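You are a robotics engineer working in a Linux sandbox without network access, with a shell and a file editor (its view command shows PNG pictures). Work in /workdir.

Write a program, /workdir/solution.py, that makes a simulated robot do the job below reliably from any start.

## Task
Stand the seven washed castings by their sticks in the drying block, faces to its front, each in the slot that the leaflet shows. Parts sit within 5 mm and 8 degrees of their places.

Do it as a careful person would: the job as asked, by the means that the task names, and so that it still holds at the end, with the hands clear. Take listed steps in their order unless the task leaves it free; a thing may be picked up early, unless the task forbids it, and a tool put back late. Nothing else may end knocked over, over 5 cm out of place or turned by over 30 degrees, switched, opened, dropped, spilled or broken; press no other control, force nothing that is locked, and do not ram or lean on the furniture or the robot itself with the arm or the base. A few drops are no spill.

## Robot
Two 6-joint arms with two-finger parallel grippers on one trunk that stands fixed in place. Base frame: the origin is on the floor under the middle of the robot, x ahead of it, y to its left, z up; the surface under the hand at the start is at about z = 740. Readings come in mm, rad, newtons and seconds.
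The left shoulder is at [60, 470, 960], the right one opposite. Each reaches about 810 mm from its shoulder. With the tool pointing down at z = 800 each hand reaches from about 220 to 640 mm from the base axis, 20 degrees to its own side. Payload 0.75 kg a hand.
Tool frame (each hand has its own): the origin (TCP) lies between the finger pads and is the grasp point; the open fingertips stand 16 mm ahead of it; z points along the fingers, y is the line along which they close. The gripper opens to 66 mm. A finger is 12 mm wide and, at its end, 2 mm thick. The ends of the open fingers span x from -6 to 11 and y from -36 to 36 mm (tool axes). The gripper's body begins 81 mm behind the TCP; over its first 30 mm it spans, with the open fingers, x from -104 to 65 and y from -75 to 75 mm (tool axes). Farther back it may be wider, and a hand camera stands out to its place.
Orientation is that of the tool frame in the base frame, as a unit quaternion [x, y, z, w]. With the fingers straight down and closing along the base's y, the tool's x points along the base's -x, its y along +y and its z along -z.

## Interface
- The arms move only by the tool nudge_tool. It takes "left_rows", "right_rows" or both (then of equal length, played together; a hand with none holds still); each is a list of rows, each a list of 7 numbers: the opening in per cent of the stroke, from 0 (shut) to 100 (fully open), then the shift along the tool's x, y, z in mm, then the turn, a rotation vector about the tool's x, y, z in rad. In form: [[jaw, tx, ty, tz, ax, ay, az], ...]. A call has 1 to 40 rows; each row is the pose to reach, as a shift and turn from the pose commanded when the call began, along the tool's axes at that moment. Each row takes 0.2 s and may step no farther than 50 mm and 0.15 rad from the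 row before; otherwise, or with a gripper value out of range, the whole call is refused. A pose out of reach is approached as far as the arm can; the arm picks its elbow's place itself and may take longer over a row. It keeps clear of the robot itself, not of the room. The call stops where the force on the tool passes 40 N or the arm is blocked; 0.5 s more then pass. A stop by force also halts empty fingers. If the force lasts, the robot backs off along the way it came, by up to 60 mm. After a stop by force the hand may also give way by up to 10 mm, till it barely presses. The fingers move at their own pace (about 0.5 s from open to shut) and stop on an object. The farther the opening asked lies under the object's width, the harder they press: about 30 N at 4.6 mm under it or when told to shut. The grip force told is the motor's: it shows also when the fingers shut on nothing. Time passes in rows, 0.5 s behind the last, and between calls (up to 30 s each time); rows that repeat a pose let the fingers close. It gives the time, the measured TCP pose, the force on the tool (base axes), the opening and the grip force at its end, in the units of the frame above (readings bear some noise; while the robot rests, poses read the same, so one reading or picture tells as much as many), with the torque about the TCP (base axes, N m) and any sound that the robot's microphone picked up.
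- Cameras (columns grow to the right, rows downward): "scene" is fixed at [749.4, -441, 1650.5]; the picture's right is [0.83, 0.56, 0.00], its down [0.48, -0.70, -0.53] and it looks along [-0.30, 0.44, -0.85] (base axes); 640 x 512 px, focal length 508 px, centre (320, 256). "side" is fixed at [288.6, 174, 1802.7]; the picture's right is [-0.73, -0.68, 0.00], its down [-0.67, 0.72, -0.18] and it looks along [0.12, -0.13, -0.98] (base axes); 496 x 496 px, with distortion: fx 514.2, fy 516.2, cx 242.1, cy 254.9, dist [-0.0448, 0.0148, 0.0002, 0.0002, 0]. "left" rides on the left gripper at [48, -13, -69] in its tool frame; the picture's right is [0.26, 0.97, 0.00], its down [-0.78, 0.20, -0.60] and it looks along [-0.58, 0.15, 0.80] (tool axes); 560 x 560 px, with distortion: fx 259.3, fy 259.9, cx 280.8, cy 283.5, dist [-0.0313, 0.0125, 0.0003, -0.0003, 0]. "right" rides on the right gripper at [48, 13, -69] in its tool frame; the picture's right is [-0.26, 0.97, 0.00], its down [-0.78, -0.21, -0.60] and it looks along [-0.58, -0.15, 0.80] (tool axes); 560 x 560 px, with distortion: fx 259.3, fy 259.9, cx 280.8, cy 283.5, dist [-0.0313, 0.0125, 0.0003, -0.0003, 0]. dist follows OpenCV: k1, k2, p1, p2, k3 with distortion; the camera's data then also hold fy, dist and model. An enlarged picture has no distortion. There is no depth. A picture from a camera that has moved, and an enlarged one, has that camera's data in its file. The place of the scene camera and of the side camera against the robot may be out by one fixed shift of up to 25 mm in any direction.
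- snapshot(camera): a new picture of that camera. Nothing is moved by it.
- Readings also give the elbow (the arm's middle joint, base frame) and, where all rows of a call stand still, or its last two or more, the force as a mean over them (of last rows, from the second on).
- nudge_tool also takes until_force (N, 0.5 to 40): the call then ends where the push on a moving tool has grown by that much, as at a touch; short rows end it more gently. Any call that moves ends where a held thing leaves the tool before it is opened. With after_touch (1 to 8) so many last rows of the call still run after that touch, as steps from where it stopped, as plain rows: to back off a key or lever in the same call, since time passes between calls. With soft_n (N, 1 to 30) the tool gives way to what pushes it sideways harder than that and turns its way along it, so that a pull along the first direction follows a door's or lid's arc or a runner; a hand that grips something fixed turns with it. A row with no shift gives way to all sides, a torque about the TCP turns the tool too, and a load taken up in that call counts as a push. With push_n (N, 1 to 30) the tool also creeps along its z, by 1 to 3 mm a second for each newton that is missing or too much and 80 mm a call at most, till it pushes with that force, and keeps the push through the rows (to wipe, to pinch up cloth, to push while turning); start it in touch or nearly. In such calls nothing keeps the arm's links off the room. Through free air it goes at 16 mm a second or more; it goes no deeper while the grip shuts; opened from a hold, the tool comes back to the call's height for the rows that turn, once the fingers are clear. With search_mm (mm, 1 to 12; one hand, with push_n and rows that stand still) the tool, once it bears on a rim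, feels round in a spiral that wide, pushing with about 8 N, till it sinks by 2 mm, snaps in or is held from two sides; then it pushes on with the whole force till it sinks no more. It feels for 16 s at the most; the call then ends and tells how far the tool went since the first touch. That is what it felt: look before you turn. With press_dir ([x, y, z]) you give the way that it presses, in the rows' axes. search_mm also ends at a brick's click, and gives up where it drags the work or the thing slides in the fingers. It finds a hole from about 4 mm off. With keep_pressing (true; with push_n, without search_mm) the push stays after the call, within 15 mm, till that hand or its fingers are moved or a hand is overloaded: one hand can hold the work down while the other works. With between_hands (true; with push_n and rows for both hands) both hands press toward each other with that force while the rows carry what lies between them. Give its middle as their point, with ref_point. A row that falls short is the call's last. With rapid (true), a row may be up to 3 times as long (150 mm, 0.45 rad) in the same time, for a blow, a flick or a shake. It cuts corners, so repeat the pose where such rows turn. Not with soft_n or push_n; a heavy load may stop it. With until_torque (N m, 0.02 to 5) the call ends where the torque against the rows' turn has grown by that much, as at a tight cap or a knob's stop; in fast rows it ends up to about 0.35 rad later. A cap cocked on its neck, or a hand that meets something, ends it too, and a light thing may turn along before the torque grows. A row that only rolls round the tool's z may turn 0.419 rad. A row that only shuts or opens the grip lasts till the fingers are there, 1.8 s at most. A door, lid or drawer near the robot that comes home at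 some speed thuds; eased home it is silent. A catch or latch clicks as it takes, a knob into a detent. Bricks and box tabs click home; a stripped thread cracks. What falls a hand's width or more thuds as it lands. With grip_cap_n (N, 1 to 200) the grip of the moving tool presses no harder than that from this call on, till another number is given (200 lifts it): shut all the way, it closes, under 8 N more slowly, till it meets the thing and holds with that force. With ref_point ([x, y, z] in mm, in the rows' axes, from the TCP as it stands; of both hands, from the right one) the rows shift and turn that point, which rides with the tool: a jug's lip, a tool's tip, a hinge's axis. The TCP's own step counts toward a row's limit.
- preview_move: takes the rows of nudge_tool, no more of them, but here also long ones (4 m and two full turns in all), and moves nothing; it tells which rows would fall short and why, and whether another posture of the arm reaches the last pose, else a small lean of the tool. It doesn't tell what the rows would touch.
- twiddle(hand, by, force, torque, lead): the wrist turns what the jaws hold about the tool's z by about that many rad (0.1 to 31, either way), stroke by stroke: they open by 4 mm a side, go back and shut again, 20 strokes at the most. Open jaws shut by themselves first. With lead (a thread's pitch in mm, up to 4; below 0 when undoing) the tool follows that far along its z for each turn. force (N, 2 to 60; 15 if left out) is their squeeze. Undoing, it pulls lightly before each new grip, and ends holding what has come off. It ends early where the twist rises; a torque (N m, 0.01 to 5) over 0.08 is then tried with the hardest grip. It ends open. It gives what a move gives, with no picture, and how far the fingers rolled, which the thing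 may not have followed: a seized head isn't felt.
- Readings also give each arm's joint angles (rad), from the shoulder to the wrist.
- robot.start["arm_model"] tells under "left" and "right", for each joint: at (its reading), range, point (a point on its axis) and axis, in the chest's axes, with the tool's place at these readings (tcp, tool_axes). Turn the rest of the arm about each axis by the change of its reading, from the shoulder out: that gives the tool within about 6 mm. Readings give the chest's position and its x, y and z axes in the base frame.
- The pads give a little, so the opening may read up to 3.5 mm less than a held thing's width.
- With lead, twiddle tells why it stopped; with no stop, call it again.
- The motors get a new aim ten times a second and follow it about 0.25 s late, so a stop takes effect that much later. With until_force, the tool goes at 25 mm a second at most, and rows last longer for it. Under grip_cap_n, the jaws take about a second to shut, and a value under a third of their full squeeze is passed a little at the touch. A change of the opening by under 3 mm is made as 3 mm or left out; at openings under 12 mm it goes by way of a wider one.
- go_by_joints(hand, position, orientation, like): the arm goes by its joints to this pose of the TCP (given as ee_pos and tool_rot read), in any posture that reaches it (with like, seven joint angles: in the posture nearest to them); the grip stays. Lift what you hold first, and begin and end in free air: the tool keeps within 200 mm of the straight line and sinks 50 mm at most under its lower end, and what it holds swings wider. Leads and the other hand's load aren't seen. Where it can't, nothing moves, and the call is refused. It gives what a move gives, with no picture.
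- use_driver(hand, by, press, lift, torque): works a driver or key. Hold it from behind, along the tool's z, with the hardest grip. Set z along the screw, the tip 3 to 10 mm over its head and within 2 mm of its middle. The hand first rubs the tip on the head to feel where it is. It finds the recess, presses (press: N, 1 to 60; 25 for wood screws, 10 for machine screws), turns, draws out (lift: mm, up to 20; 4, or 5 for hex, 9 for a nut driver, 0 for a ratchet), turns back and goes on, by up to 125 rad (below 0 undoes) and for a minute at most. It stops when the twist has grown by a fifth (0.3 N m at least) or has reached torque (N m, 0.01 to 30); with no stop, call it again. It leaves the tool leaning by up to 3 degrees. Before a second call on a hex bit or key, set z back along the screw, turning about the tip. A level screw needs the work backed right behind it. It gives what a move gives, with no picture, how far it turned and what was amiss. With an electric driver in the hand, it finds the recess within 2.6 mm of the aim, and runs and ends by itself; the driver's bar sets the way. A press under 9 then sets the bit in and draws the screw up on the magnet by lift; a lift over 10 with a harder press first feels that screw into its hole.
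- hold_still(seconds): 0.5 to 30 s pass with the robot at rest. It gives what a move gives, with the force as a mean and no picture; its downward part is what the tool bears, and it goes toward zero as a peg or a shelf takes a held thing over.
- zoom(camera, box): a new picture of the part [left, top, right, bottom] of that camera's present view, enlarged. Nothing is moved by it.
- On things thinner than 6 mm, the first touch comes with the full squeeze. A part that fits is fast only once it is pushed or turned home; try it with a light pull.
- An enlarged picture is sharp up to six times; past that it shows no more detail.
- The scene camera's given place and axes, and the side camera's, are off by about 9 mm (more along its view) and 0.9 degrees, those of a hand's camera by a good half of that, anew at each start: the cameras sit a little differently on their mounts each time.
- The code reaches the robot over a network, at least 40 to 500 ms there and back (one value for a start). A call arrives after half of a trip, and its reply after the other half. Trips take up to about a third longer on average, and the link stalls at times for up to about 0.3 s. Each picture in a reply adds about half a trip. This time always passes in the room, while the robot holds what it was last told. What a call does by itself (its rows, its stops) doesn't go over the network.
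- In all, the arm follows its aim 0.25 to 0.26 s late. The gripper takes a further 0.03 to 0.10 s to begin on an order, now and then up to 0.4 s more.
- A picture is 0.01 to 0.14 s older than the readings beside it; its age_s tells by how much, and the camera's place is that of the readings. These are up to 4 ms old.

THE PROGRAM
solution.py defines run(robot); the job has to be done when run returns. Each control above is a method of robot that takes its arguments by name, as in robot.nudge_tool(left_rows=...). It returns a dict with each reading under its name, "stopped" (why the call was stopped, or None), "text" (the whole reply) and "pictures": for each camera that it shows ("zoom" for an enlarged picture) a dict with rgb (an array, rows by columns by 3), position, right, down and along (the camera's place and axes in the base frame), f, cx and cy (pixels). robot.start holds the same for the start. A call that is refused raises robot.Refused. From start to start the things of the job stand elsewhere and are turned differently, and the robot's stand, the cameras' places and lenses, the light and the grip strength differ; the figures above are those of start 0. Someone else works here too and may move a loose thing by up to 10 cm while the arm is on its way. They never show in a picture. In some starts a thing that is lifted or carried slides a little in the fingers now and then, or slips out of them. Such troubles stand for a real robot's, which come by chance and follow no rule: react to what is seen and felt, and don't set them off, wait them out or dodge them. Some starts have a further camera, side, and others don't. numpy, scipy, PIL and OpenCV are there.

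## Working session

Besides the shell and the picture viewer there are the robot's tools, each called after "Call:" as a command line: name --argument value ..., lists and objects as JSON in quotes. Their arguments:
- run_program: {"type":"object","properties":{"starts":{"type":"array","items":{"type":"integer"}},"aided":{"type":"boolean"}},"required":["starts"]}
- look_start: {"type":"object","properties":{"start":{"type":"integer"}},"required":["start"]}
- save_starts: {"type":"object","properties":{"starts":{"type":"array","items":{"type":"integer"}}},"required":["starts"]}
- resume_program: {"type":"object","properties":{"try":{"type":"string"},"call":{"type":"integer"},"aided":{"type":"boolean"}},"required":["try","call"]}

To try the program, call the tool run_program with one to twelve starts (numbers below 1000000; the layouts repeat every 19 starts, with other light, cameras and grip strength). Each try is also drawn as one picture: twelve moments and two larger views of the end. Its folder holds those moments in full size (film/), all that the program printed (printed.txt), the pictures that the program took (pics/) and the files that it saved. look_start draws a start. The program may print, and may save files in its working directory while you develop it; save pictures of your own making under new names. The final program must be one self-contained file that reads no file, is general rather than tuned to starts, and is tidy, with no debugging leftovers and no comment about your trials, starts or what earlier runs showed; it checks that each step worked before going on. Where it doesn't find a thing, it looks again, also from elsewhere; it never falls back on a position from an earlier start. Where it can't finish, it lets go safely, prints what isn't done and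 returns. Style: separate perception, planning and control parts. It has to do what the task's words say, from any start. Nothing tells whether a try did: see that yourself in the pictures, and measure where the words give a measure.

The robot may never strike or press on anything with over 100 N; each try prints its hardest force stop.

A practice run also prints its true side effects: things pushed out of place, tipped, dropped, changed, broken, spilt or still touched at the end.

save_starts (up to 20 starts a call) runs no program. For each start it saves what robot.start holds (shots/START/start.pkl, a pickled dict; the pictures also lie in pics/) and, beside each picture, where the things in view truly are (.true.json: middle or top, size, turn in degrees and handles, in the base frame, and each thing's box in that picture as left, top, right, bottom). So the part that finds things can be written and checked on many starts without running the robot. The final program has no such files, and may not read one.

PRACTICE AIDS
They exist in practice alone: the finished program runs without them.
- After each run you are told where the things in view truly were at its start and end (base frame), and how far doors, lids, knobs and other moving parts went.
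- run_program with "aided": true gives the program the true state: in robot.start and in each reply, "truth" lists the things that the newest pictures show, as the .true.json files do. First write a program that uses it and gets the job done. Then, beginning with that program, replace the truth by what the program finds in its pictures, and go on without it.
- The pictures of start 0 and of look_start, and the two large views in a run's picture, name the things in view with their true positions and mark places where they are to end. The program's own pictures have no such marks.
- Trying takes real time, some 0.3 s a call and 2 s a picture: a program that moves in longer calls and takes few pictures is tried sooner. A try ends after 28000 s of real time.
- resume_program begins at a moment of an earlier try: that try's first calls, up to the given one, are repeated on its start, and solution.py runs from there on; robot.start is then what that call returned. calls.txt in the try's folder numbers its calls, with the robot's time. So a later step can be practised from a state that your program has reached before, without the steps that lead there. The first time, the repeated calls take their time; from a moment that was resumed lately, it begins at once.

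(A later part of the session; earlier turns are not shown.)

```bash
cd /workdir && cat src/34_board.py src/36_find.py
```

```text
# ---- the camera's pose, from the grid on the board ---------------------------------------------------

def mat_mask(view):
    tone = cv2.GaussianBlur(view.tone, (0, 0), 1.1)
    return (np.hypot(tone[..., 1], tone[..., 2]) < 0.085) & (tone[..., 0] > -0.9) & (view.clear > 0.99)


def grid_points(view, mask):
    """Points on thin bright lines: their rays, the normals of the planes through those lines, their strengths."""
    sigma = float(np.clip(0.7 * view.focal[0] / (view.pose[2, 3] - BOARD_Z), 1.1, 3.0))
    grey = np.log(view.rgb.mean(axis=2) + 8)
    gx, gy, xx, xy, yy = (ndimage.gaussian_filter(grey, sigma, order=order)
                          for order in ((0, 1), (1, 0), (0, 2), (1, 1), (2, 0)))
    spread = np.hypot((xx - yy) / 2, xy)
    across, lengthwise = spread - (xx + yy) / 2, spread + (xx + yy) / 2
    angle = 0.5 * np.arctan2(-2 * ndimage.gaussian_filter(xy, 1.5 * sigma), ndimage.gaussian_filter(yy - xx, 1.5 * sigma))
    normal = np.stack([np.cos(angle), np.sin(angle)], axis=-1)
    offset = (gx * normal[..., 0] + gy * normal[..., 1]) / np.maximum(across, 1e-9)
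    strength = across * sigma ** 2
    keep = (ndimage.binary_erosion(mask, iterations=int(2 * sigma) + 1) & (np.abs(offset) < 0.55)
            & (strength > 0.004) & (np.abs(lengthwise) < 0.5 * across))
    rows, columns = np.nonzero(keep)
    if len(rows) < 200:
        return None
    pixels = np.c_[columns, rows] + offset[keep][:, None] * normal[keep]
    rays = view.rays(pixels)
    planes = unit(np.cross(rays, view.rays(pixels + normal[keep][:, ::-1] * (-1, 1))))
    near = np.linalg.norm(on_plane(view.pose, rays, BOARD_Z) - view.pose[:3, 3], axis=1) < 1.8 * (view.pose[2, 3] - BOARD_Z)
    best = np.argsort(-strength[keep] * near)[:min(6000, near.sum())]
    return (rays[best], planes[best], strength[keep][best]) if len(best) >= 200 else None


def fit_grid(camera, rays, planes):
    """The camera's pose up to whole grid squares, each point's axis and line, and whether it lies on that line."""
    index = np.arange(len(rays))
    normals, sights = planes @ camera[:3, :3].T, unit(rays) @ camera[:3, :3].T
    runs = np.argmin(np.abs(normals[:, :2]), axis=1)
    axis = 1 - runs

    def slants(change):
        rotation = turn(change).T
        return (normals @ rotation)[index, runs] / np.sqrt(1 - (sights @ rotation)[index, runs] ** 2)

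    change = np.zeros(3)
    for scale in (0.1, 0.04):
        change = least_squares(lambda w: np.r_[slants(w), np.tile(0.3 * w, 20)], change, loss="cauchy", f_scale=scale).x
    camera = frame(camera[:3, 3], turn(change) @ camera[:3, :3])
    straight = np.abs(slants(change)) < 0.2

    def squares(change):
        spots = on_plane(nudged(camera, change), rays, BOARD_Z)[index, axis]
        return (spots - GRID_ORIGIN[axis]) / GRID_PITCH

    def phases(free, weights):
        waves = weights * np.exp(2j * np.pi * squares(np.r_[0, 0, free[0], free[1:] * DEG / 4]))
        return np.array([waves[axis == 0].sum(), waves[axis == 1].sum()])

    spots = on_plane(camera, rays, BOARD_Z)
    distance = np.linalg.norm(spots - np.median(spots[straight], axis=0), axis=1)
    inner = straight & (distance < np.percentile(distance, 40))
    heights = np.arange(-0.2, 0.2, 0.004) * (camera[2, 3] - BOARD_Z)
    free = max((np.array([height, 0, 0, 0]) for height in heights), key=lambda f: np.abs(phases(f, inner)).sum())
    for weights in (inner, straight):
        free = minimize(lambda f: -np.abs(phases(f, weights)).sum(), free, method="Nelder-Mead",
                        options=dict(initial_simplex=np.vstack([free, free + 1.5 * np.eye(4)]), xatol=0.1, fatol=1)).x
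    change = np.r_[-np.angle(phases(free, straight)) / (2 * np.pi) * GRID_PITCH, free[0], free[1:] * DEG / 4]

    def misses(change):
        return ((squares(change) + 0.5) % 1 - 0.5) * GRID_PITCH

    for scale in (1.0, 0.5):
        fit = least_squares(lambda c: misses(c)[straight], change, loss="cauchy", f_scale=scale, x_scale=[1] * 3 + [0.01] * 3)
        change = fit.x
    good = straight & (np.abs(misses(change)) < 1.0)
    spread = np.linalg.pinv(fit.jac.T @ fit.jac) * 0.35 ** 2 * good.sum() / 40
    return nudged(camera, change), spread, axis, np.round(squares(change)).astype(int), good


def board_landmarks():
    """Pairs of points, one on the mat and one just off it, along the board's rim and the rails."""
    points, ways = along_line(rectangle((0, 0), BOARD_HALF), 8)
    outward = ways[:, ::-1] * (1, -1)
    on_mat, off_mat = [at_height(points - 4 * outward, BOARD_Z)], [at_height(points + 7 * outward, BOARD_Z)]
    for outline in rail_outlines():
        points, ways = along_line(outline, 4)
        outward = ways[:, ::-1] * (1, -1)
        on_mat.append(at_height(points + 9 * outward, RAIL_Z))
        off_mat.append(at_height(points - 4 * outward, RAIL_Z))
    return np.vstack(on_mat), np.vstack(off_mat)


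def locate_on_board(view, doubt):
    """The camera's pose from the mat's grid, and its covariance.  The view's pose may be off by about doubt (mm)."""
    mask = mat_mask(view)
    found = grid_points(view, mask)
    if found is None:
        return None
    rays, planes, strength = found
    camera, spread, axis, line, good = fit_grid(view.pose, rays, planes)
    if good.mean() < 0.45 or min(good[axis == 0].sum(), good[axis == 1].sum()) < 60:
        return None
    bold = np.zeros((2, BOLD_EVERY))
    for a, k in itertools.product(range(2), range(BOLD_EVERY)):
        chosen = good & (axis == a) & ((line + k) % BOLD_EVERY == 0)
        if chosen.sum() > 15:
            bold[a, k] = np.log(np.median(strength[chosen]) / np.median(strength[good & (axis == a)]))
    on_mat, off_mat = board_landmarks()
    mat = mask.astype(np.float32)
    other = view.clear * (1 - mat)

    def score(steps):
        shifted = view.at(nudged(camera, np.r_[GRID_PITCH * np.array(steps), 0, 0, 0, 0]))
        on, off = shifted.project(on_mat), shifted.project(off_mat)
        agreement = (view.sample(mat, on) * view.sample(other, off) - view.sample(mat, off)).sum()
        strayed = np.linalg.norm(shifted.pose[:2, 3] - view.pose[:2, 3]) / doubt
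        return agreement / 12 + 15 * (bold[0, steps[0] % BOLD_EVERY] + bold[1, steps[1] % BOLD_EVERY]) - strayed ** 2 / 2

    reach = int(3 * doubt / GRID_PITCH) + 1
    steps = max(itertools.product(range(-reach, reach + 1), repeat=2), key=score)
    return nudged(camera, np.r_[GRID_PITCH * np.array(steps), 0, 0, 0, 0]), spread



# ---- finding the castings and the block --------------------------------------------------------------

MAP_STEP = 2.0


def top_map(views, colours, z, centre, half):
    """A map of the plane at height z: +1 where the views show a colour, -1 where they don't, 0 where none looks."""
    corner = np.asarray(centre) - half
    cells = np.moveaxis(np.mgrid[:int(2 * half[0] / MAP_STEP), :int(2 * half[1] / MAP_STEP)], 0, -1)
    points = at_height(corner + MAP_STEP * cells, z)
    total, weights = np.zeros(points.shape[:2] + (len(colours),)), np.full(points.shape[:2], 1e-3)
    for view in views:
        weight = view.sees(points) * unit(view.pose[:3, 3] - points)[..., 2] ** 4
        maps = np.stack([likeness(view, colour) for colour in colours], axis=-1)
        total += weight[..., None] * (2 * view.sample(maps, view.project(points)) - 1)
        weights += weight
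    return np.float32(total / weights[..., None]), corner


def stencil(patches, channels, yaw):
    """A pattern that rewards each patch's colour within it and punishes that colour just around it."""
    turned = [np.asarray(outline) @ turn((0, 0, yaw))[:2, :2].T / MAP_STEP for _, outline, _ in patches]
    corner = np.floor(np.vstack(turned).min(axis=0)) - 5
    size = np.int32(np.vstack(turned).max(axis=0) - corner + 6)
    pattern = np.zeros((*size, channels), np.float32)
    for (channel, _, weight), outline in zip(patches, turned):
        fine = cv2.fillPoly(np.zeros(4 * size, np.float32), [np.int32(4 * (outline - corner)[:, ::-1] + 2)], 1)
        inside = cv2.resize(fine, tuple(size[::-1]), interpolation=cv2.INTER_AREA)
        around = cv2.dilate(inside, np.ones((7, 7))) - cv2.dilate(inside, np.ones((2, 2)))
        pattern[..., channel] += weight / 2 * (inside / inside.sum() - around / around.sum())
    return pattern, corner


def best_match(views, patches, z, centre, half, yaws):
    """The level pose at which patches of (colour, outline, weight) match the views best, and how well (up to 1)."""
    colours = sorted({colour for colour, _, _ in patches})
    patches = [(colours.index(colour), outline, weight) for colour, outline, weight in patches]
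    extent = np.linalg.norm(np.vstack([outline for _, outline, _ in patches]), axis=1).max() + 16
    ground, origin = top_map(views, colours, z, centre, np.asarray(half) + extent)
    best = (-1.0, None)
    for yaw in yaws:
        pattern, corner = stencil(patches, len(colours), yaw)
        scores = cv2.matchTemplate(ground, pattern, cv2.TM_CCORR)
        places = origin + MAP_STEP * (np.moveaxis(np.indices(scores.shape), 0, -1) - corner)
        scores[(np.abs(places - centre) > half).any(axis=-1)] = -1
        cell = np.unravel_index(np.argmax(scores), scores.shape)
        if scores[cell] > best[0]:
            best = (scores[cell], flat(*places[cell], yaw))
    return best


def on_rails(casting, pose):
    """Whether a casting that lies here rests level on a pair of rails."""
    ends = apply(pose, [(1, 0, 0), (casting.stick_top + 18, 0, 0)])
    return any(ends[0, 0] < near + 2 and ends[1, 0] > far - 6 and right + 3 < ends[:, 1].min() and ends[:, 1].max() < left - 3
               for near, far, right, left in RAILS)


def silhouette(outline, bottom, top, step, margin, eye, closed=True):
    """Edge points of a plate's outline as seen from eye: on its top, or at its bottom where its side shows."""
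    points, ways = edges_of(outline, top, step, margin, closed)
    points[np.cross(ways, eye - points)[:, 2] < 0, 2] = bottom
    return points, ways


def stick_silhouette(length, eye):
    """Edge points of a stick, closer together at its tip."""
    return joined(silhouette(outline, -STICK_HALF_THICK, STICK_HALF_THICK, step, 0.0, eye, closed=False)
                  for outline, step in ((stick_outline(length), 2.0), (stick_outline(length)[4:-4], 0.45)))


def fit_casting(view, casting, pose):
    """Refine the pose of a lying casting by its outline and its stick's.  Gives None where they aren't there."""
    eye = apply(inverse(pose), view.pose[:3, 3])
    shapes = ((casting.colour, silhouette(casting.outline, STICK_HALF_THICK, FACE_Z, 3.0, 0.8, eye)),
              ("stick", stick_silhouette(STICK_CLEAN - 4, eye)))

    def model(points, ways):
        return lambda change: (apply(nudged(pose, change), points), ways @ pose[:3, :3].T, view.pose)

    groups = [(view, tint(view, colour), 0.3, model(*edges)) for colour, edges in shapes]
    if on_rails(casting, pose):
        doubt = spread_of((4, 4, 0.05), np.array([0.05, 0.05, 4]) * DEG)
    else:
        doubt = spread_of((6, 6, 8), np.array([5, 5, 4]) * DEG)
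    change, _, shares = fit_edges(groups, doubt, (6.0, 3.0, 1.5, 1.0), noise=0.4)
    trace("fit casting", np.round(shares, 2))
    return nudged(pose, change) if shares[1] > 0.4 else None


def match_casting(views, casting, centre, half, yaws):
    """The rough pose of a casting that lies face up with its stick's tip within half of centre, or None."""
    patches = [(casting.colour, casting.outline, 0.55), ("stick", stick_outline(STICK_CLEAN), 0.35),
               ("wash", rectangle((casting.stick_top - 9, 0), np.array([8, STICK_HALF_WIDTH])), 0.1)]
    score, pose = best_match(views, patches, RAIL_Z + 4, centre, half, yaws)
    trace("match", casting.name, score)
    return raised(pose, RAIL_Z + STICK_HALF_THICK) if score > 0.4 else None


def joined(edges):
    return tuple(np.vstack(column) for column in zip(*edges))


def dot_of(casting):
    return np.add(casting.slot, (0, DOT_OFFSET))


def block_groups(view, block, poses):
    """The groups for fit_edges that show the block; poses(change) gives the block's pose and the camera's."""
    eye, top = apply(inverse(block), view.pose[:3, 3]), BLOCK_Z + MARK_THICKNESS
    frames = joined(silhouette(rectangle(casting.slot, SLOT_FRAME_HALF), BLOCK_Z, top, 1.2, 0.8, eye) for casting in CASTINGS)
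    dots = joined(edges_of(circle(dot_of(casting), DOT_RADIUS / np.cos(np.pi / 28), count=29), top, 9.0, closed=False)
                  for casting in CASTINGS)
    rim = edges_of(rectangle((0, 0), BLOCK_HALF), BLOCK_Z, 5.0, 3.0)

    def model(points, ways):
        shown = view.sees(apply(block, points))

        def edges(change):
            pose, camera = poses(change)
            return apply(pose, points[shown]), ways[shown] @ pose[:3, :3].T, camera
        return edges if shown.sum() > 8 else None

    groups = [(view, -view.rgb[..., 0], 10, model(*frames)), (view, view.rgb, 15, model(*dots)), (view, view.rgb, 15, model(*rim))]
    return [group for group in groups if group[3] is not None]


def search_block_marks(view, block, reach):
    """The shift of the camera, within reach (x, y, z), at which the slots' frames and dots best cover their colours."""
    marks = []
    for casting in CASTINGS:
        ring = [along_line(rectangle(casting.slot, SLOT_FRAME_HALF + out), 12.0)[0] for out in (-1.3, 2.5)]
        marks += [("frame", *ring), (casting.colour + " dot", *(circle(dot_of(casting), r, count=7)[1:] for r in (4.5, 10.0)))]
    maps = {colour: likeness(view, colour) * view.clear for colour in {"block", *(mark[0] for mark in marks)}}

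    def scores(shifts):
        def cover(colour, points):
            return view.sample(maps[colour], view.project(apply(block, at_height(points, BLOCK_Z)) - shifts[:, None])).mean(axis=1)
        return sum(cover(colour, inside) * cover("block", around) for colour, inside, around in marks)

    best = np.zeros(3)
    for half, step in ((np.asarray(reach), np.array([3.0, 2.5, 1.5])), (np.full(3, 3.0), np.full(3, 0.6))):
        shifts = best + np.array(list(itertools.product(*(np.arange(-h, h + s, s) for h, s in zip(half, step)))))
        found = scores(shifts)
        best = shifts[np.argmax(found)]
    trace("block marks", best, found.max())
    return best if found.max() > 0.9 else None


def locate_at_block(view, block, doubt):
    """The camera's pose from the marks on the block, and its covariance.  doubt is that of the view's own pose."""
    start = view.pose
    if np.sqrt(np.diag(doubt)[:3].max()) > 1.5:
        shift = search_block_marks(view, block, np.clip(5 * np.sqrt(np.diag(doubt)[:3]), 6, 22))
        if shift is None:
            return None
        start = nudged(start, np.r_[shift, 0, 0, 0])
    groups = block_groups(view.at(start), block, lambda change: (block, nudged(start, change)))
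    if len(groups) < 2:
        return None
    change, spread, shares = fit_edges(groups, 4 * doubt + spread_of(1.0, 0.3 * DEG), (3.0, 2.0, 1.2, 0.7, 0.5), noise=0.12)
    trace("block shares", np.round(shares, 2))
    return (nudged(start, change), 9 * spread) if np.mean(shares[:2]) > 0.35 else None


def match_block(views, centre, half, yaws):
    """The block's rough pose, or None."""
    patches = [("block", rectangle((0, 0), BLOCK_HALF), 0.6)]
    patches += [("block", rectangle(casting.slot, SLOT_FRAME_HALF), -0.03) for casting in CASTINGS]
    patches += [("brick", circle(dot_of(casting), DOT_RADIUS), 0.06)
                for casting in CASTINGS if casting.colour == "brick"]
    score, pose = best_match(views, patches, BLOCK_Z, centre, half, yaws)
    trace("match block", score)
    return pose if score > 0.2 else None


def find_block(views, centre, half, yaws):
    """The block's pose from views whose own poses are known, or None."""
    pose = match_block(views, centre, half, yaws)
    if pose is None:
        return None
    groups = [group for view in views for group in block_groups(view, pose, lambda c, view=view: (nudged(pose, c), view.pose))]
    if not groups:
        return None
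    change, _, shares = fit_edges(groups, spread_of((5, 5, 0.05), np.array([1e-3, 1e-3, 2]) * DEG), (5.0, 2.5, 1.5), noise=0.5)
    trace("block shares", np.round(shares, 2))
    return nudged(pose, change) if np.mean(shares) > 0.4 else None
```

```bash
cd /workdir && cat src/40_chain.py src/60_arm.py exp1.py dev.py build.py rl.py t1.py
```

```text
# ======================================================================================================
# Planning
# ======================================================================================================

class Chain:
    """An arm's six joints, in the robot's base frame.  With all of them at zero the arm points straight up."""
    USED = [0, 1, 3, 4, 5, 6]

    def __init__(self, model, chest):
        self.limits = np.array(model["range"], float)[self.USED]
        self.points = np.array(model["point"], float)[self.USED] + chest
        self.axes = unit(np.array(model["axis"], float)[self.USED])
        u, _, vt = np.linalg.svd(np.transpose(model["tool_axes"]))
        self.tool = frame(np.add(model["tcp"], chest), u @ vt)
        self.tool, self.points, self.axes = self.forward(-np.array(model["at"])[self.USED])
        self.upper, self.fore = self.points[2] - self.points[1], self.points[4] - self.points[2]
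        self.hand = np.linalg.norm(self.tool[:3, 3] - self.points[4])

    def forward(self, joints):
        """The tool's pose, and a point and the direction of each joint's axis."""
        pose, points, axes = np.eye(4), [], []
        for point, axis, angle in zip(self.points, self.axes, joints):
            points.append(apply(pose, point))
            axes.append(pose[:3, :3] @ axis)
            rotation = turn(axis * angle)
            pose = pose @ frame(point - rotation @ point, rotation)
        return pose @ self.tool, np.array(points), np.array(axes)

    def pose(self, joints):
        return self.forward(joints)[0]

    def jacobian(self, joints):
        pose, points, axes = self.forward(joints)
        return pose, np.vstack([np.cross(axes, pose[:3, 3] - points).T, axes.T])

    def polish(self, target, joints):
        for _ in range(8):
            pose, jacobian = self.jacobian(joints)
            step = np.linalg.lstsq(jacobian, difference(target, pose), rcond=1e-6)[0]
            joints = joints + step * min(1.0, 0.3 / max(np.abs(step).max(), 1e-9))
            if np.abs(step).max() < 1e-4:
                break
        return joints

    def spare_reach(self, target):
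        """How much farther from the shoulder the wrist could be."""
        wrist = target[:3, 3] - self.hand * target[:3, 2] - self.points[1]
        return np.linalg.norm(self.upper) + np.linalg.norm(self.fore) - np.linalg.norm(wrist)

    def solve(self, target):
        """The joints, with the elbow up and the wrist bent forward, that put the tool at target; or None."""
        wrist = target[:3, 3] - self.hand * target[:3, 2] - self.points[1]
        upper, fore, span = (np.linalg.norm(v) for v in (self.upper, self.fore, wrist))
        if not 150 < span < upper + fore - 2:
            return None
        heading, pitch = np.arctan2(wrist[1], wrist[0]), np.arctan2(np.hypot(*wrist[:2]), wrist[2])
        shoulder = pitch - np.arccos((upper ** 2 + span ** 2 - fore ** 2) / (2 * upper * span)) - np.arctan2(*self.upper[::2])
        forearm = pitch + np.arccos((fore ** 2 + span ** 2 - upper ** 2) / (2 * fore * span))
        rest = (turn((0, 0, heading)) @ turn((0, forearm, 0))).T @ target[:3, :3]
        joints = np.array([heading, shoulder, forearm - shoulder, np.arctan2(rest[1, 2], rest[0, 2]),
                           np.arccos(np.clip(rest[2, 2], -1, 1)), np.arctan2(rest[2, 1], -rest[2, 0])])
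        joints = self.polish(target, joints * self.axes[:, 1:].sum(axis=1).round())
        within = (joints > self.limits[:, 0] + 0.03) & (joints < self.limits[:, 1] - 0.03)
        return joints if within.all() and joints[4] > 0.15 else None


def paced(chain, path, pace):
    """A path of joints cut into rows of at most pace mm and a matching turn, with a soft start and end."""
    path = np.array(path)
    poses = [chain.pose(joints) for joints in path]
    lengths = [max(np.linalg.norm(b[:3, 3] - a[:3, 3]), 330 * np.linalg.norm(difference(b, a)[3:]), 330 * np.abs(q - p).max(), 1e-6)
               for a, b, p, q in zip(poses, poses[1:], path, path[1:])]
    marks = np.r_[0, np.cumsum(lengths)]
    count = int(np.ceil(marks[-1] / pace)) + (2 if marks[-1] > pace else 0)
    speeds = np.minimum(np.minimum(np.arange(count), np.arange(count)[::-1]) + 1, 3)
    stops = marks[-1] * np.cumsum(speeds) / speeds.sum()
    return list(np.column_stack([np.interp(stops, marks, column) for column in path.T]))


def pointing(position, lean=0.0, yaw=0.0):
    """A tool pose with the fingers down and closing along y; with a lean they point back, towards the robot."""
    return frame(position, turn((0, 0, yaw)) @ turn((0, lean, 0)) @ np.diag([-1.0, 1.0, -1.0]))


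def grip_pose(along, lean, clearance=2.5):
    """The tool's pose, in a casting's frame, that pinches its stick's edges that far from the tip."""
    tool = pointing((0, 0, 0), lean)
    height = BOARD_Z + clearance - RAIL_Z - STICK_HALF_THICK - apply(tool, FINGER_OUTLINE[2:4])[:, 2].min()
    depth = (height + 2 * tool[2, 0]) / np.cos(lean)
    return frame((along - apply(tool, (2, 0, depth))[0], 0, height), tool[:3, :3])


def standing(block, casting, height):
    """A casting's pose with the face to the block's front and the stick's tip that high over its slot's mouth."""
    return block @ frame((*casting.slot, BLOCK_Z + height), turn((0, -np.pi / 2, 0)))


# ======================================================================================================
# Control
# ======================================================================================================

PLAY = np.array([7.0, 32.0, 17.0, 10.0, 11.0, 8.0]) / 1000
PICTURE_SIZE = 560


class Trouble(Exception):
    """A step that didn't work."""


class Arm:
    """One arm with its hand and camera.

    Its readings are some degrees off, so it keeps an estimate of the base's place in the world and of each joint's
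    offset, which every look at the mat or the block improves.  Its joints stick, so each is led by its play.
    """

    def __init__(self, robot, side):
        self.robot, self.side = robot, side
        self.sign = 1 if side == "left" else -1
        self.chain = Chain(robot.start["arm_model"][side], robot.start["chest position"])
        self.joints = np.array(robot.start[f"{side}_joint angles"])[Chain.USED]
        self.read(robot.start)
        self.aim, self.lead = self.joints, np.zeros(6)
        self.jaws = self.opening
        self.lens = View(robot.start["pictures"][side], np.eye(4))
        self.told_mount = inverse(self.chain.pose(self.joints)) @ picture_pose(robot.start["pictures"][side])
        self.mount = self.told_mount
        self.cast = None
        self.state = np.r_[-420.0, np.zeros(9)]
        self.doubt = np.diag(np.r_[60, 60, 3, np.array([3, 1.5, 2, 2, 3, 2, 2]) * DEG] ** 2)

    # ---- where the arm is ----

    def read(self, reply):
        told = frame(reply[f"{self.side}_ee_pos"], Rotation.from_quat(reply[f"{self.side}_tool_rot"]).as_matrix())
        self.joints = self.chain.polish(told, np.array(reply[f"{self.side}_joint angles"])[Chain.USED])
        self.opening = reply[f"{self.side}_opening"]

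    def base(self, state=None):
        x, y, z, yaw = (self.state if state is None else state)[:4]
        return flat(x, y, yaw, z)

    def pose_at(self, joints, state=None):
        state = self.state if state is None else state
        return self.base(state) @ self.chain.pose(joints + state[4:])

    def pose(self):
        return self.pose_at(self.joints)

    def solve(self, pose):
        """The joint readings at which the tool is at this pose, or None."""
        joints = self.chain.solve(inverse(self.base()) @ pose)
        return None if joints is None else joints - self.state[4:]

    def spare_reach(self, pose):
        return self.chain.spare_reach(inverse(self.base()) @ pose)

    def camera_slopes(self, state):
        camera = self.pose_at(self.joints, state) @ self.mount
        return camera, derivative(lambda s: difference(self.pose_at(self.joints, s) @ self.mount, camera), state,
                                  np.r_[np.full(3, 0.1), np.full(7, 1e-4)])

    def camera_doubt(self):
        slopes = self.camera_slopes(self.state)[1]
        return slopes @ self.doubt @ slopes.T

    def learn(self, seen, noise):
        """Take in a measured pose of the camera, unless it is beyond belief."""
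        state = self.state
        for _ in range(3):
            camera, slopes = self.camera_slopes(state)
            surprise = difference(seen, camera) + slopes @ (state - self.state)
            firmness = np.linalg.inv(slopes @ self.doubt @ slopes.T + noise)
            gain = self.doubt @ slopes.T @ firmness
            state = self.state + gain @ surprise
        trace("learn", self.side, (surprise * [1, 1, 1, 57.3, 57.3, 57.3]).round(2), round(surprise @ firmness @ surprise), (np.sqrt(np.diag(noise)) * [1, 1, 1, 57.3, 57.3, 57.3]).round(2))
        trace("fix", self.side, self.joints, seen, noise, self.lead.copy(), self.mount)
        if surprise @ firmness @ surprise > 400:
            return False
        self.state, self.doubt = state, self.doubt - gain @ slopes @ self.doubt
        return True

    # ---- looking ----

    def box_around(self, points, margin=12):
        """The square part of the camera's picture that shows these points of the world."""
        pixels = np.clip(self.lens.at(self.pose() @ self.mount).project(points), 0, PICTURE_SIZE)
        size = np.clip(np.ptp(pixels, axis=0).max() + 2 * margin, 94, PICTURE_SIZE)
        corner = np.clip((pixels.min(axis=0) + pixels.max(axis=0) - size) / 2, 0, PICTURE_SIZE - size)
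        return [int(value) for value in (*corner, *(corner + size))]

    def picture(self, box=None):
        if box is None:
            picture = self.robot.snapshot(camera=self.side)["pictures"][self.side]
        else:
            picture = self.robot.zoom(camera=self.side, box=box)["pictures"]["zoom"]
        self.joints = self.chain.polish(picture_pose(picture) @ inverse(self.told_mount), self.joints)
        trace("picture", self, picture)
        return picture

    def look(self, box=None):
        view = View(self.picture(box), self.pose() @ self.mount)
        hide_fingers(view, self.mount, self.opening)
        set_tones(view, mat_colour(view) if self.cast is None else self.cast)
        return view

    def placed(self, view):
        """A view taken where the arm stands, at the camera's pose as it is now estimated."""
        return view.at(self.pose() @ self.mount)

    def fix_on_mat(self, view):
        """Learn where the arm is from a view of the mat."""
        found = locate_on_board(view, 4 + 1.5 * np.sqrt(np.diag(self.camera_doubt())[:2].max()))
        return found is not None and self.learn(found[0], found[1] + spread_of(0.1, 0.03 * DEG))

    # ---- moving ----

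    def play(self, aims, **options):
        """Command these joint aims, one a row.  Gives why the robot stopped, if it did."""
        for first in range(0, len(aims), 40):
            start = inverse(self.chain.pose(self.aim))
            steps = [start @ self.chain.pose(aim) for aim in aims[first:first + 40]]
            rows = [[float(value) for value in (100 * self.jaws / FULL_OPENING, *step[:3, 3], *turn_vector(step[:3, :3]))]
                    for step in steps]
            reply = self.robot.nudge_tool(**{f"{self.side}_rows": rows}, **options)
            self.aim = aims[first:first + 40][-1]
            self.read(reply)
            trace("play", self, reply)
            if reply["stopped"]:
                self.aim = self.joints
                return reply["stopped"]
        return None

    def follow(self, path, pace):
        """Go along a path of joint readings, at most pace mm a row, each joint led by its play."""
        before, aim_before = self.joints, self.aim
        path = paced(self.chain, [before, *path], pace)
        lead, aims = self.lead, []
        for index, (previous, joints) in enumerate(zip([before, *path], path)):
            ahead = path[min(index + 2, len(path) - 1)] - previous
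            wanted = np.sign(ahead) * PLAY / 2
            lead = lead + (wanted - lead) * np.clip(np.abs(path[-1] - before) / 0.0015 - 0.3, 0, 1)
            aims.append(aim_before + joints - before + lead - self.lead)
        stopped = self.play(aims)
        moved = self.joints - before
        slack = np.clip(self.lead + self.aim - aim_before - moved, -PLAY / 2, PLAY / 2)
        self.lead = np.where(np.abs(moved) > 0.004, lead, slack)
        self.doubt = self.doubt + np.diag(np.r_[np.zeros(4), (0.7 * DEG) ** 2 * np.abs(moved) + (0.03 * DEG) ** 2])
        trace("follow", self.side, before, path[-1], self.joints, self.aim - aim_before, self.lead)
        if stopped:
            raise Trouble(f"the {self.side} arm was stopped ({stopped})")

    def travel(self, *poses, pace=30.0):
        """Go through these poses by the joints."""
        path = [self.solve(pose) for pose in poses]
        if any(joints is None for joints in path):
            raise Trouble(f"the {self.side} arm can't reach that far")
        self.follow(path, pace)

    def slide(self, pose, pace=8.0):
        """Go straight to a pose."""
        start = self.pose()
        change = difference(pose, start)
        count = int(np.linalg.norm(change[:3]) / 15) + 1
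        self.travel(*(nudged(start, change * (k + 1) / count) for k in range(count)), pace=pace)

    def set_jaws(self, opening, rows=1):
        self.jaws = opening
        self.play([self.aim] * rows)

    def jump(self, pose):
        """Go by the joints to a pose of the base frame, in free air.  This also makes the robot's aim known."""
        joints = self.chain.solve(pose)
        before = self.joints
        self.read(self.robot.go_by_joints(hand=self.side, position=pose[:3, 3].tolist(),
                                          orientation=Rotation.from_matrix(pose[:3, :3]).as_quat().tolist(),
                                          like=np.insert(joints, 2, 0.0).tolist()))
        self.aim, self.lead = joints, np.clip(joints - before, -PLAY / 2, PLAY / 2)
MAT_BOX=[130,0,430,300]
def prepare(robot):
    arms=[Arm(robot,s) for s in ("left","right")]
    for a in arms: a.jump(pointing((360,a.sign*380,970),-20*DEG))
    views=[]
    for a in arms:
        V=[];O=[]
        for o in (44,66):
            a.set_jaws(o,2); V.append(View(a.picture([120,110,440,430]),a.told_mount)); O.append(a.opening)
        a.mount=locate_mount(V,O); trace("mount",a.mount[:3,3])
        a.follow([a.chain.solve(pointing((370,a.sign*240,950),5*DEG))],30)
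        v=a.look(MAT_BOX); a.cast=mat_colour(v); trace("fix?",a.fix_on_mat(v),a.state[:4])
        for y in (380,230,80):
            while a.solve(pointing((-50,a.sign*y,940),5*DEG)) is None: y+=20
            a.travel(pointing((-50,a.sign*y,940),5*DEG)); a.fix_on_mat(a.look(MAT_BOX)); views.append(a.look())
        a.travel(pointing((-70,a.sign*380,960),0))
    lying={c.name:match_casting(views,c,(0,0),np.array([200,520]),np.arange(-20,21,5)*DEG) for c in CASTINGS}
    block=find_block(views,(0,0),np.array([200,300]),np.arange(-20,21,2)*DEG); trace("block",block[:2,3])
    return arms,lying,block
def tip_box(a,part,n=45): return a.box_around(apply(part,[(-3,0,0),(n,0,0)]))

def pick(a,c,pose,lean,along):
    g=grip_pose(along,lean); a.jaws=24
    a.travel(raised(pose@g,110)); a.slide(raised(pose@g,45),15)
    for h in (14,None):
        v=a.look([110,20,450,360]); a.fix_on_mat(v); v=a.placed(v)
        p=fit_casting(v,c,pose); trace("casting",None if p is None else (p[:3,3],yaw_of(p)/DEG)); pose=pose if p is None else p
        if h: a.slide(raised(pose@g,h)); trace("err",difference(a.pose(),raised(pose@g,h))[:3])
    a.slide(pose@g,4); trace("err",difference(a.pose(),pose@g)[:3])
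    a.set_jaws(0,3); held=inverse(a.pose())@pose; box=tip_box(a,pose); a.look(box)
    a.slide(raised(a.pose(),20),5); a.look(box); a.slide(raised(a.pose(),110),20); a.look(box)
    return held,box,pose

def run(robot):
    arms,lying,block=prepare(robot)
    for a,c,along in ((arms[1],CASTINGS[1],50),(arms[0],CASTINGS[4],45),(arms[1],CASTINGS[6],45)):
        held,box,pose=pick(a,c,lying[c.name],25*DEG,along)
        trace("keep","held",c.name,held,pose)
        at=lambda h: standing(block,c,h)@inverse(held)
        a.travel(nudged(at(120),np.r_[-60,a.sign*80,0,0,0,0]),at(50))
        for h in (50,25,10,4):
            a.slide(at(h)); trace("err",difference(a.pose(),at(h))[:3])
            v=a.look()
            ch,sp,sh=fit_edges(block_groups(v,lambda ch:(block,nudged(v.pose,ch))),4*a.camera_doubt()+spread_of(1,.3*DEG),(8,5,2.5,1.2,.8) if h==50 else (3,1.5,.8))
            trace("shares",sh); a.learn(nudged(v.pose,ch),4*sp); a.look(a.box_around(apply(standing(block,c,0),[(-12,-25,0),(h+40,35,0)])))
        a.slide(at(3)); a.look(box); trace("err",difference(a.pose(),at(3))[:3])
        for h in (-3,-9,-15,-21,-27,-33):
            a.slide(at(h),3); trace("err",h,difference(a.pose(),at(h))[:3]); a.look(box)
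            if a.pose()[2,3]>at(h)[2,3]+4: break
        a.set_jaws(24,2); a.look(); a.slide(a.pose()@frame((0,0,-40))); a.look(); a.slide(nudged(a.pose(),np.r_[-50,a.sign*50,60,0,0,0]),20); a.look()
        a.travel(pointing((-70,a.sign*380,960),0))


# ---- development hooks ----
import pickle as _pickle, time as _time
np.set_printoptions(suppress=True, linewidth=220, precision=2)
_LOG, _TXT, _N = [], open("log.txt", "w"), [0]


def trace(*w):
    if w[0] == "picture":
        arm, p = w[1], w[2]; _N[0] += 1
        cv2.imwrite(f"p{_N[0]:03d}.png", p["rgb"][..., ::-1])
        _LOG.append(("picture", _N[0], arm.side, {k: v for k, v in p.items() if k != "rgb"}, arm.pose(), arm.mount, arm.opening, arm.cast, arm.joints, arm.camera_doubt()))
        print(f"  [p{_N[0]:03d} {arm.side} f={p['f']:.0f} tcp {arm.pose()[:3, 3].round(1)}]", file=_TXT)
    elif w[0] == "play":
        arm, r = w[1], w[2]; h = arm.side
        print(f"  t={r['t']} {h} tcp {arm.pose()[:3, 3].round(1)} open {arm.opening} grip {r[h + '_finger_force']} F {r[h + '_contact_force']} {r['stopped'] or ''} {r.get('sound') or r.get('sounds') or ''}", file=_TXT)
        _LOG.append(("play", h, {k: v for k, v in r.items() if k != "pictures"}))
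    elif w[0] in ("fix", "follow", "keep"):
        _LOG.append(w)
    else:
        print(*w, file=_TXT)
    _TXT.flush()


_run = run


def run(robot):
    try:
        _run(robot)
    finally:
        _pickle.dump(_LOG, open("log.pkl", "wb"))
import glob,sys
src=''.join(open(f).read() for f in sorted(glob.glob('/workdir/src/*.py'))).rstrip('\n')+'\n'
open('/workdir/sol.py','w').write(src)
if len(sys.argv)>1:
    open('/workdir/solution.py','w').write(src+''.join('\n'+open(a).read() for a in sys.argv[1:] if a!='final'))
import pickle,cv2,numpy as np, sol
from sol import *
from mont import mont
np.set_printoptions(suppress=True,linewidth=200,precision=2)
class Run:
    def __init__(s,name):
        s.dir='/workdir/runs/'+name; s.log=pickle.load(open(s.dir+'/log.pkl','rb')); s.pics={}
        for k,e in enumerate(s.log):
            if e[0]=='picture':
                nxt=s.log[k+1] if k+1<len(s.log) else ('',)
                s.pics[e[1]]=dict(side=e[2],meta=e[3],tool=e[4],mount=e[5],opening=e[6],cast=e[7],joints=e[8],doubt=e[9],seen=nxt[3] if nxt[0]=='fix' else None)
    def view(s,n):
        p=s.pics[n]; pic=dict(p['meta'],rgb=cv2.imread(f'{s.dir}/p{n:03d}.png')[...,::-1])
        v=View(pic,p['tool']@p['mount'] if p['seen'] is None else p['seen']); hide_fingers(v,p['mount'],p['opening']); set_tones(v,mat_colour(v) if p['cast'] is None else p['cast']); return v
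def bgr(v): return np.ascontiguousarray(v.rgb[...,::-1]).astype(np.uint8)
def grey(a): return np.repeat((np.clip(a,0,1)*255).astype(np.uint8)[...,None],3,2)
def dots(im,uv,col=(0,255,0),r=1.2):
    for u in np.reshape(uv,(-1,2)): cv2.circle(im,tuple(int(x) for x in u*16),int(r*16),col,-1,cv2.LINE_AA,4)
    return im
from rl import *
R=Run('010_start0'); ims=[]
H=[e for e in R.log if e[0]=='keep']
for e,ns in zip(H,((21,22,23,25,27,29,31,32,33),(39,40,41,43,45,47,49,50,51,52))):
  held=e[3]
  for n in ns:
    v=R.view(n).at(R.pics[n]['mount']); eye=apply(inverse(held),v.pose[:3,3]); P,W=stick_silhouette(46,eye)
    def pose(c): return held@frame((45,0,0))@nudged(np.eye(4),c[:6])@frame((-45,0,0))
    def model(c):
        Q=P.copy(); Q[:,1]*=1+c[6]/4.8; T=pose(c); return apply(T,Q),W@T[:3,:3].T,v.pose
    o=''
    for dz,dw in ((.01,.3),(3,.001)):
        c,sp,sh=fit_edges([(v,v.rgb,10,model)],np.diag(np.r_[2,1,dz,.3*DEG,dz*DEG,2*DEG,dw]**2),(2,1,.5,.3),noise=.05)
        o+=f' {c*[1,1,1,57,57,57,1]} tip {apply(inverse(held),pose(c)[:3,3])} {sh[0]:.2f}'
    print(n,int(v.focal[0]),o)
```

View /workdir/start0/pics/000_scene.png

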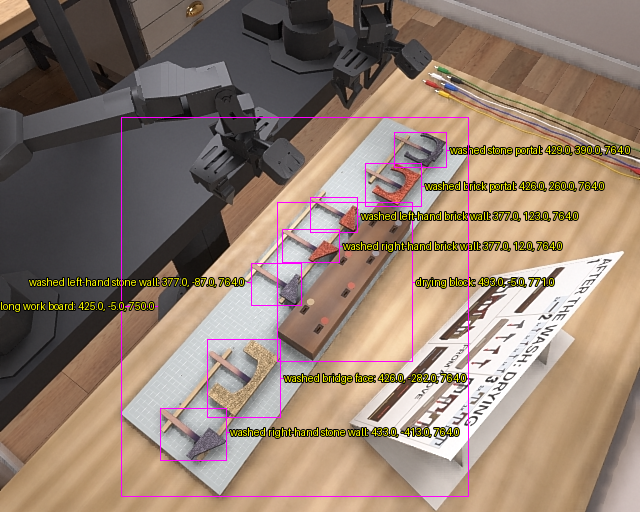

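```bash
cd /workdir && cat mont.py && cat runs/010_start0/log.txt | sed -n 40,140p | cut -c1-170 && python mont.py v/m.png 4 0.6 runs/010_start0/p0{21,23,24,25,26,28,29,30,31,33,34,36}.png
```

```text
import sys,cv2,numpy as np
def mont(ims,cols,out,scale=1.0):
    ims=[cv2.imread(i) if isinstance(i,str) else i for i in ims]
    h=max(i.shape[0] for i in ims); w=max(i.shape[1] for i in ims)
    P=[]
    for i in ims:
        p=np.zeros((h,w,3),np.uint8); p[:i.shape[0],:i.shape[1]]=i; P.append(p)
    while len(P)%cols: P.append(P[0]*0)
    m=np.vstack([np.hstack(P[k:k+cols]) for k in range(0,len(P),cols)])
    if scale!=1: m=cv2.resize(m,None,fx=scale,fy=scale,interpolation=cv2.INTER_AREA if scale<1 else cv2.INTER_CUBIC)
    cv2.imwrite(out,m)
if __name__=='__main__':
    mont(sys.argv[4:],int(sys.argv[2]),sys.argv[1],float(sys.argv[3]))
  t=37.5 right tcp [-49.1 -79.5 938.2] open 66.0 grip 0.1 F [-5.1, -6.1, -2.4]  
  [p017 right f=475 tcp [-49.  -79.1 938. ]]
learn right [-0.48 -1.76  1.1   0.29 -0.11  0.01] 1 [1.99 1.36 0.66 0.28 0.45 0.07]
  [p018 right f=259 tcp [-49.  -79.9 939.1]]
  t=41.4 right tcp [ -69.6 -381.1  962.7] open 66.0 grip 0.2 F [4.8, 0.4, 0.1]  
match left-hand stone wall 0.7463409
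match right-hand stone wall 0.7248494
match left-hand brick wall 0.7370007
match right-hand brick wall 0.741165
match stone portal 0.62789553
match brick portal 0.7228257
match bridge face 0.7535228
match block 0.60619265
block shares [0.81 0.98 0.48 0.39 0.91 0.98]
block [68.15  0.03]
  t=48.0 right tcp [  -1.6 -405.8  876. ] open 24.0 grip 0.0 F [-5.4, -0.3, 0.5]  
  t=50.0 right tcp [   1.6 -405.2  813.9] open 24.0 grip 0.0 F [1.1, 0.7, 1.8]  
  [p019 right f=419 tcp [   1.9 -405.4  813.6]]
learn right [-0.9   1.16 -0.56  0.08  0.29  0.03] 0 [1.27 1.22 0.68 0.43 0.51 0.17]
fit casting [0.65 0.88]
casting (array([ -56.71, -405.09,  761.04]), np.float64(-0.2131117793517743))
  t=52.4 right tcp [   1.1 -406.3  783.1] open 24.0 grip 0.0 F [1.7, 0.1, 2.0]  
err [ 1.68 -0.95 -0.29]
  [p020 right f=419 tcp [   1.3 -406.5  782.9]]
learn right [-0.02  0.29  0.13 -0.07 -0.1   0.03] 0 [1.08 1.27 0.52 0.57 0.54 0.2 ]
fit casting [0.38 0.88]
casting (array([ -56.79, -405.07,  761.08]), np.float64(-0.15555976825350598))
  t=54.7 right tcp [  -3.  -404.7  769.7] open 24.0 grip 0.0 F [-0.5, -0.4, 1.6]  
err [-2.33  0.55  0.24]
  t=56.1 right tcp [  -3.4 -404.6  769.5] open 8.9 grip 30.3 F [-1.5, -0.1, 2.1]  
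  [p021 right f=803 tcp [  -3.  -404.7  769.3]]
  t=58.4 right tcp [  -5.9 -406.7  786.3] open 8.9 grip 29.6 F [2.8, 0.5, -2.5]  
  [p022 right f=803 tcp [  -5.7 -406.8  786.8]]
  t=60.9 right tcp [  -3.6 -405.4  899. ] open 8.9 grip 30.7 F [-0.6, -0.2, -3.5]  
  [p023 right f=803 tcp [  -3.2 -405.3  899.1]]
  t=67.6 right tcp [ 80.2  45.4 893.4] open 8.9 grip 30.0 F [-4.4, -9.5, 0.9]  
  t=68.4 right tcp [ 82.6  45.8 894.6] open 8.9 grip 29.5 F [-4.7, -9.3, 1.6]  
err [0.82 0.16 0.14]
  [p024 right f=259 tcp [ 82.9  45.9 893.7]]
shares [np.float64(0.01984126984126984), np.float64(0.026246719160104987)]
learn right [-0.74  1.79  4.7   2.88  0.11 -2.14] 5 [19.8  12.06 15.32  1.63  2.55  2.06]
  [p025 right f=456 tcp [ 80.9  45.9 896.3]]
  t=70.8 right tcp [ 81.1  45.7 868.3] open 8.9 grip 30.1 F [-1.7, -1.9, 0.8]  
err [-0.73  0.03 -1.18]
  [p026 right f=259 tcp [ 81.3  45.7 867.5]]
shares [np.float64(0.19841269841269843), np.float64(0.06561679790026247)]
learn right [ 3.41 -0.06 -3.71 -0.96 -0.52 -0.2 ] 4 [2.95 3.31 5.14 0.95 1.68 1.43]
  [p027 right f=516 tcp [ 83.7  45.8 865.6]]
  t=73.0 right tcp [ 80.6  49.3 858. ] open 8.9 grip 30.5 F [1.2, 2.6, 1.6]  
err [-1.19  3.62  3.49]
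  [p028 right f=259 tcp [ 80.5  49.2 857.4]]
shares [np.float64(0.31746031746031744), np.float64(0.22309711286089237)]
learn right [ 2.32 -1.09  0.95 -0.83  1.71  0.76] 30 [1.59 2.85 1.5  0.68 0.66 1.27]
  [p029 right f=550 tcp [ 82.3  49.1 855.6]]
  t=74.9 right tcp [ 81.3  43.5 847.6] open 8.9 grip 29.9 F [0.5, 0.9, 0.9]  
err [-0.55 -2.17 -0.9 ]
  [p030 right f=259 tcp [ 81.7  43.5 846.6]]
shares [np.float64(0.16071428571428573), np.float64(0.31496062992125984)]
learn right [ 1.98 -1.3  -2.78  0.38 -0.96  0.05] 14 [1.14 1.72 1.2  0.39 0.57 0.96]
  [p031 right f=555 tcp [ 82.7  42.5 845.6]]
  t=76.3 right tcp [ 81.   44.8 844. ] open 8.9 grip 29.9 F [-4.0, -6.1, 1.4]  
  [p032 right f=803 tcp [ 81.   44.9 843.5]]
err [-0.8  -0.74 -4.03]
  t=78.0 right tcp [ 82.2  46.3 848.4] open 8.9 grip 29.9 F [-3.8, -7.0, 1.2]  
err -3 [0.39 0.62 6.94]
  [p033 right f=803 tcp [ 82.1  46.5 847.5]]
  t=79.6 right tcp [ 82.5  46.2 847.5] open 23.8 grip 0.0 F [-4.6, -8.7, 2.4]  
  [p034 right f=259 tcp [ 82.7  46.4 846.7]]
  t=82.3 right tcp [ 46.1  43.9 855.1] open 23.9 grip 0.1 F [3.9, 9.1, -2.9]  
  [p035 right f=259 tcp [ 46.2  43.9 854.5]]
  t=85.2 right tcp [ -4.1  -4.8 919.2] open 23.9 grip 0.0 F [3.3, 6.2, -1.7]  
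  [p036 right f=259 tcp [ -4.3  -4.9 918.5]]
  t=90.3 right tcp [ -68.5 -380.   966.8] open 23.9 grip 0.0 F [5.4, 1.3, 0.8]  
  t=92.8 left tcp [ -4.9 393.1 878.1] open 23.6 grip 0.1 F [-4.7, 0.5, 1.0]  
  t=94.8 left tcp [ -4.4 396.6 812.9] open 23.6 grip 0.0 F [1.0, 0.2, 1.2]  
  [p037 left f=419 tcp [ -4.4 396.7 812.6]]
learn left [-1.93 -0.39 -0.6  -0.09  0.03 -0.07] 0 [1.24 1.13 0.53 0.35 0.44 0.14]
fit casting [0.05 0.84]
casting (array([-56.84, 394.9 , 761.01]), np.float64(0.11104443632282669))
  t=97.2 left tcp [ -6.1 393.6 783.7] open 23.6 grip 0.1 F [0.1, 0.0, 1.1]  
err [-0.35 -1.41  0.33]
  [p038 left f=419 tcp [ -6.2 393.7 783.5]]
learn left [ 0.03 -0.11 -0.49  0.02  0.03  0.  ] 0 [0.98 1.04 0.51 0.38 0.43 0.16]
fit casting [0.05 0.88]
casting (array([-56.86, 394.96, 761.01]), np.float64(0.017667365702463748))
  t=99.5 left tcp [ -5.9 395.5 768.9] open 23.6 grip 0.0 F [-0.7, -0.3, 2.5]  
err [-0.13  0.57 -0.45]
  t=100.9 left tcp [ -5.1 395.7 767.9] open 8.9 grip 30.1 F [1.7, 0.6, 6.0]  
  [p039 left f=954 tcp [ -5.2 395.7 768.3]]
  t=103.2 left tcp [ -7.2 396.1 787.1] open 8.9 grip 29.8 F [3.0, -0.2, -3.2]  
  [p040 left f=954 tcp [ -7.  396.4 787.5]]
  t=105.7 left tcp [ -4.6 396.  898.5] open 8.9 grip 30.3 F [1.4, -0.2, -3.2]  
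  [p041 left f=954 tcp [ -4.7 395.9 898.7]]
  t=112.4 left tcp [ 37.9 127.5 892.9] open 8.9 grip 29.9 F [-2.3, 2.9, 0.8]  
  t=113.3 left tcp [ 39.3 124.9 892.6] open 8.9 grip 30.6 F [-2.3, 3.3, 1.0]  
err [ 0.01 -0.85 -0.16]
  [p042 left f=259 tcp [ 39.5 124.9 892. ]]
shares [np.float64(0.21825396825396826), np.float64(0.32808398950131235)]
learn left [-1.9   1.29  1.45 -0.35 -0.69  0.59] 2 [1.41 2.27 1.55 0.35 0.58 0.59]
  [p043 left f=509 tcp [ 38.3 126.9 894.7]]
  t=115.7 left tcp [ 39.8 124.9 870.1] open 8.9 grip 30.0 F [-2.0, 2.3, 1.6]  
```

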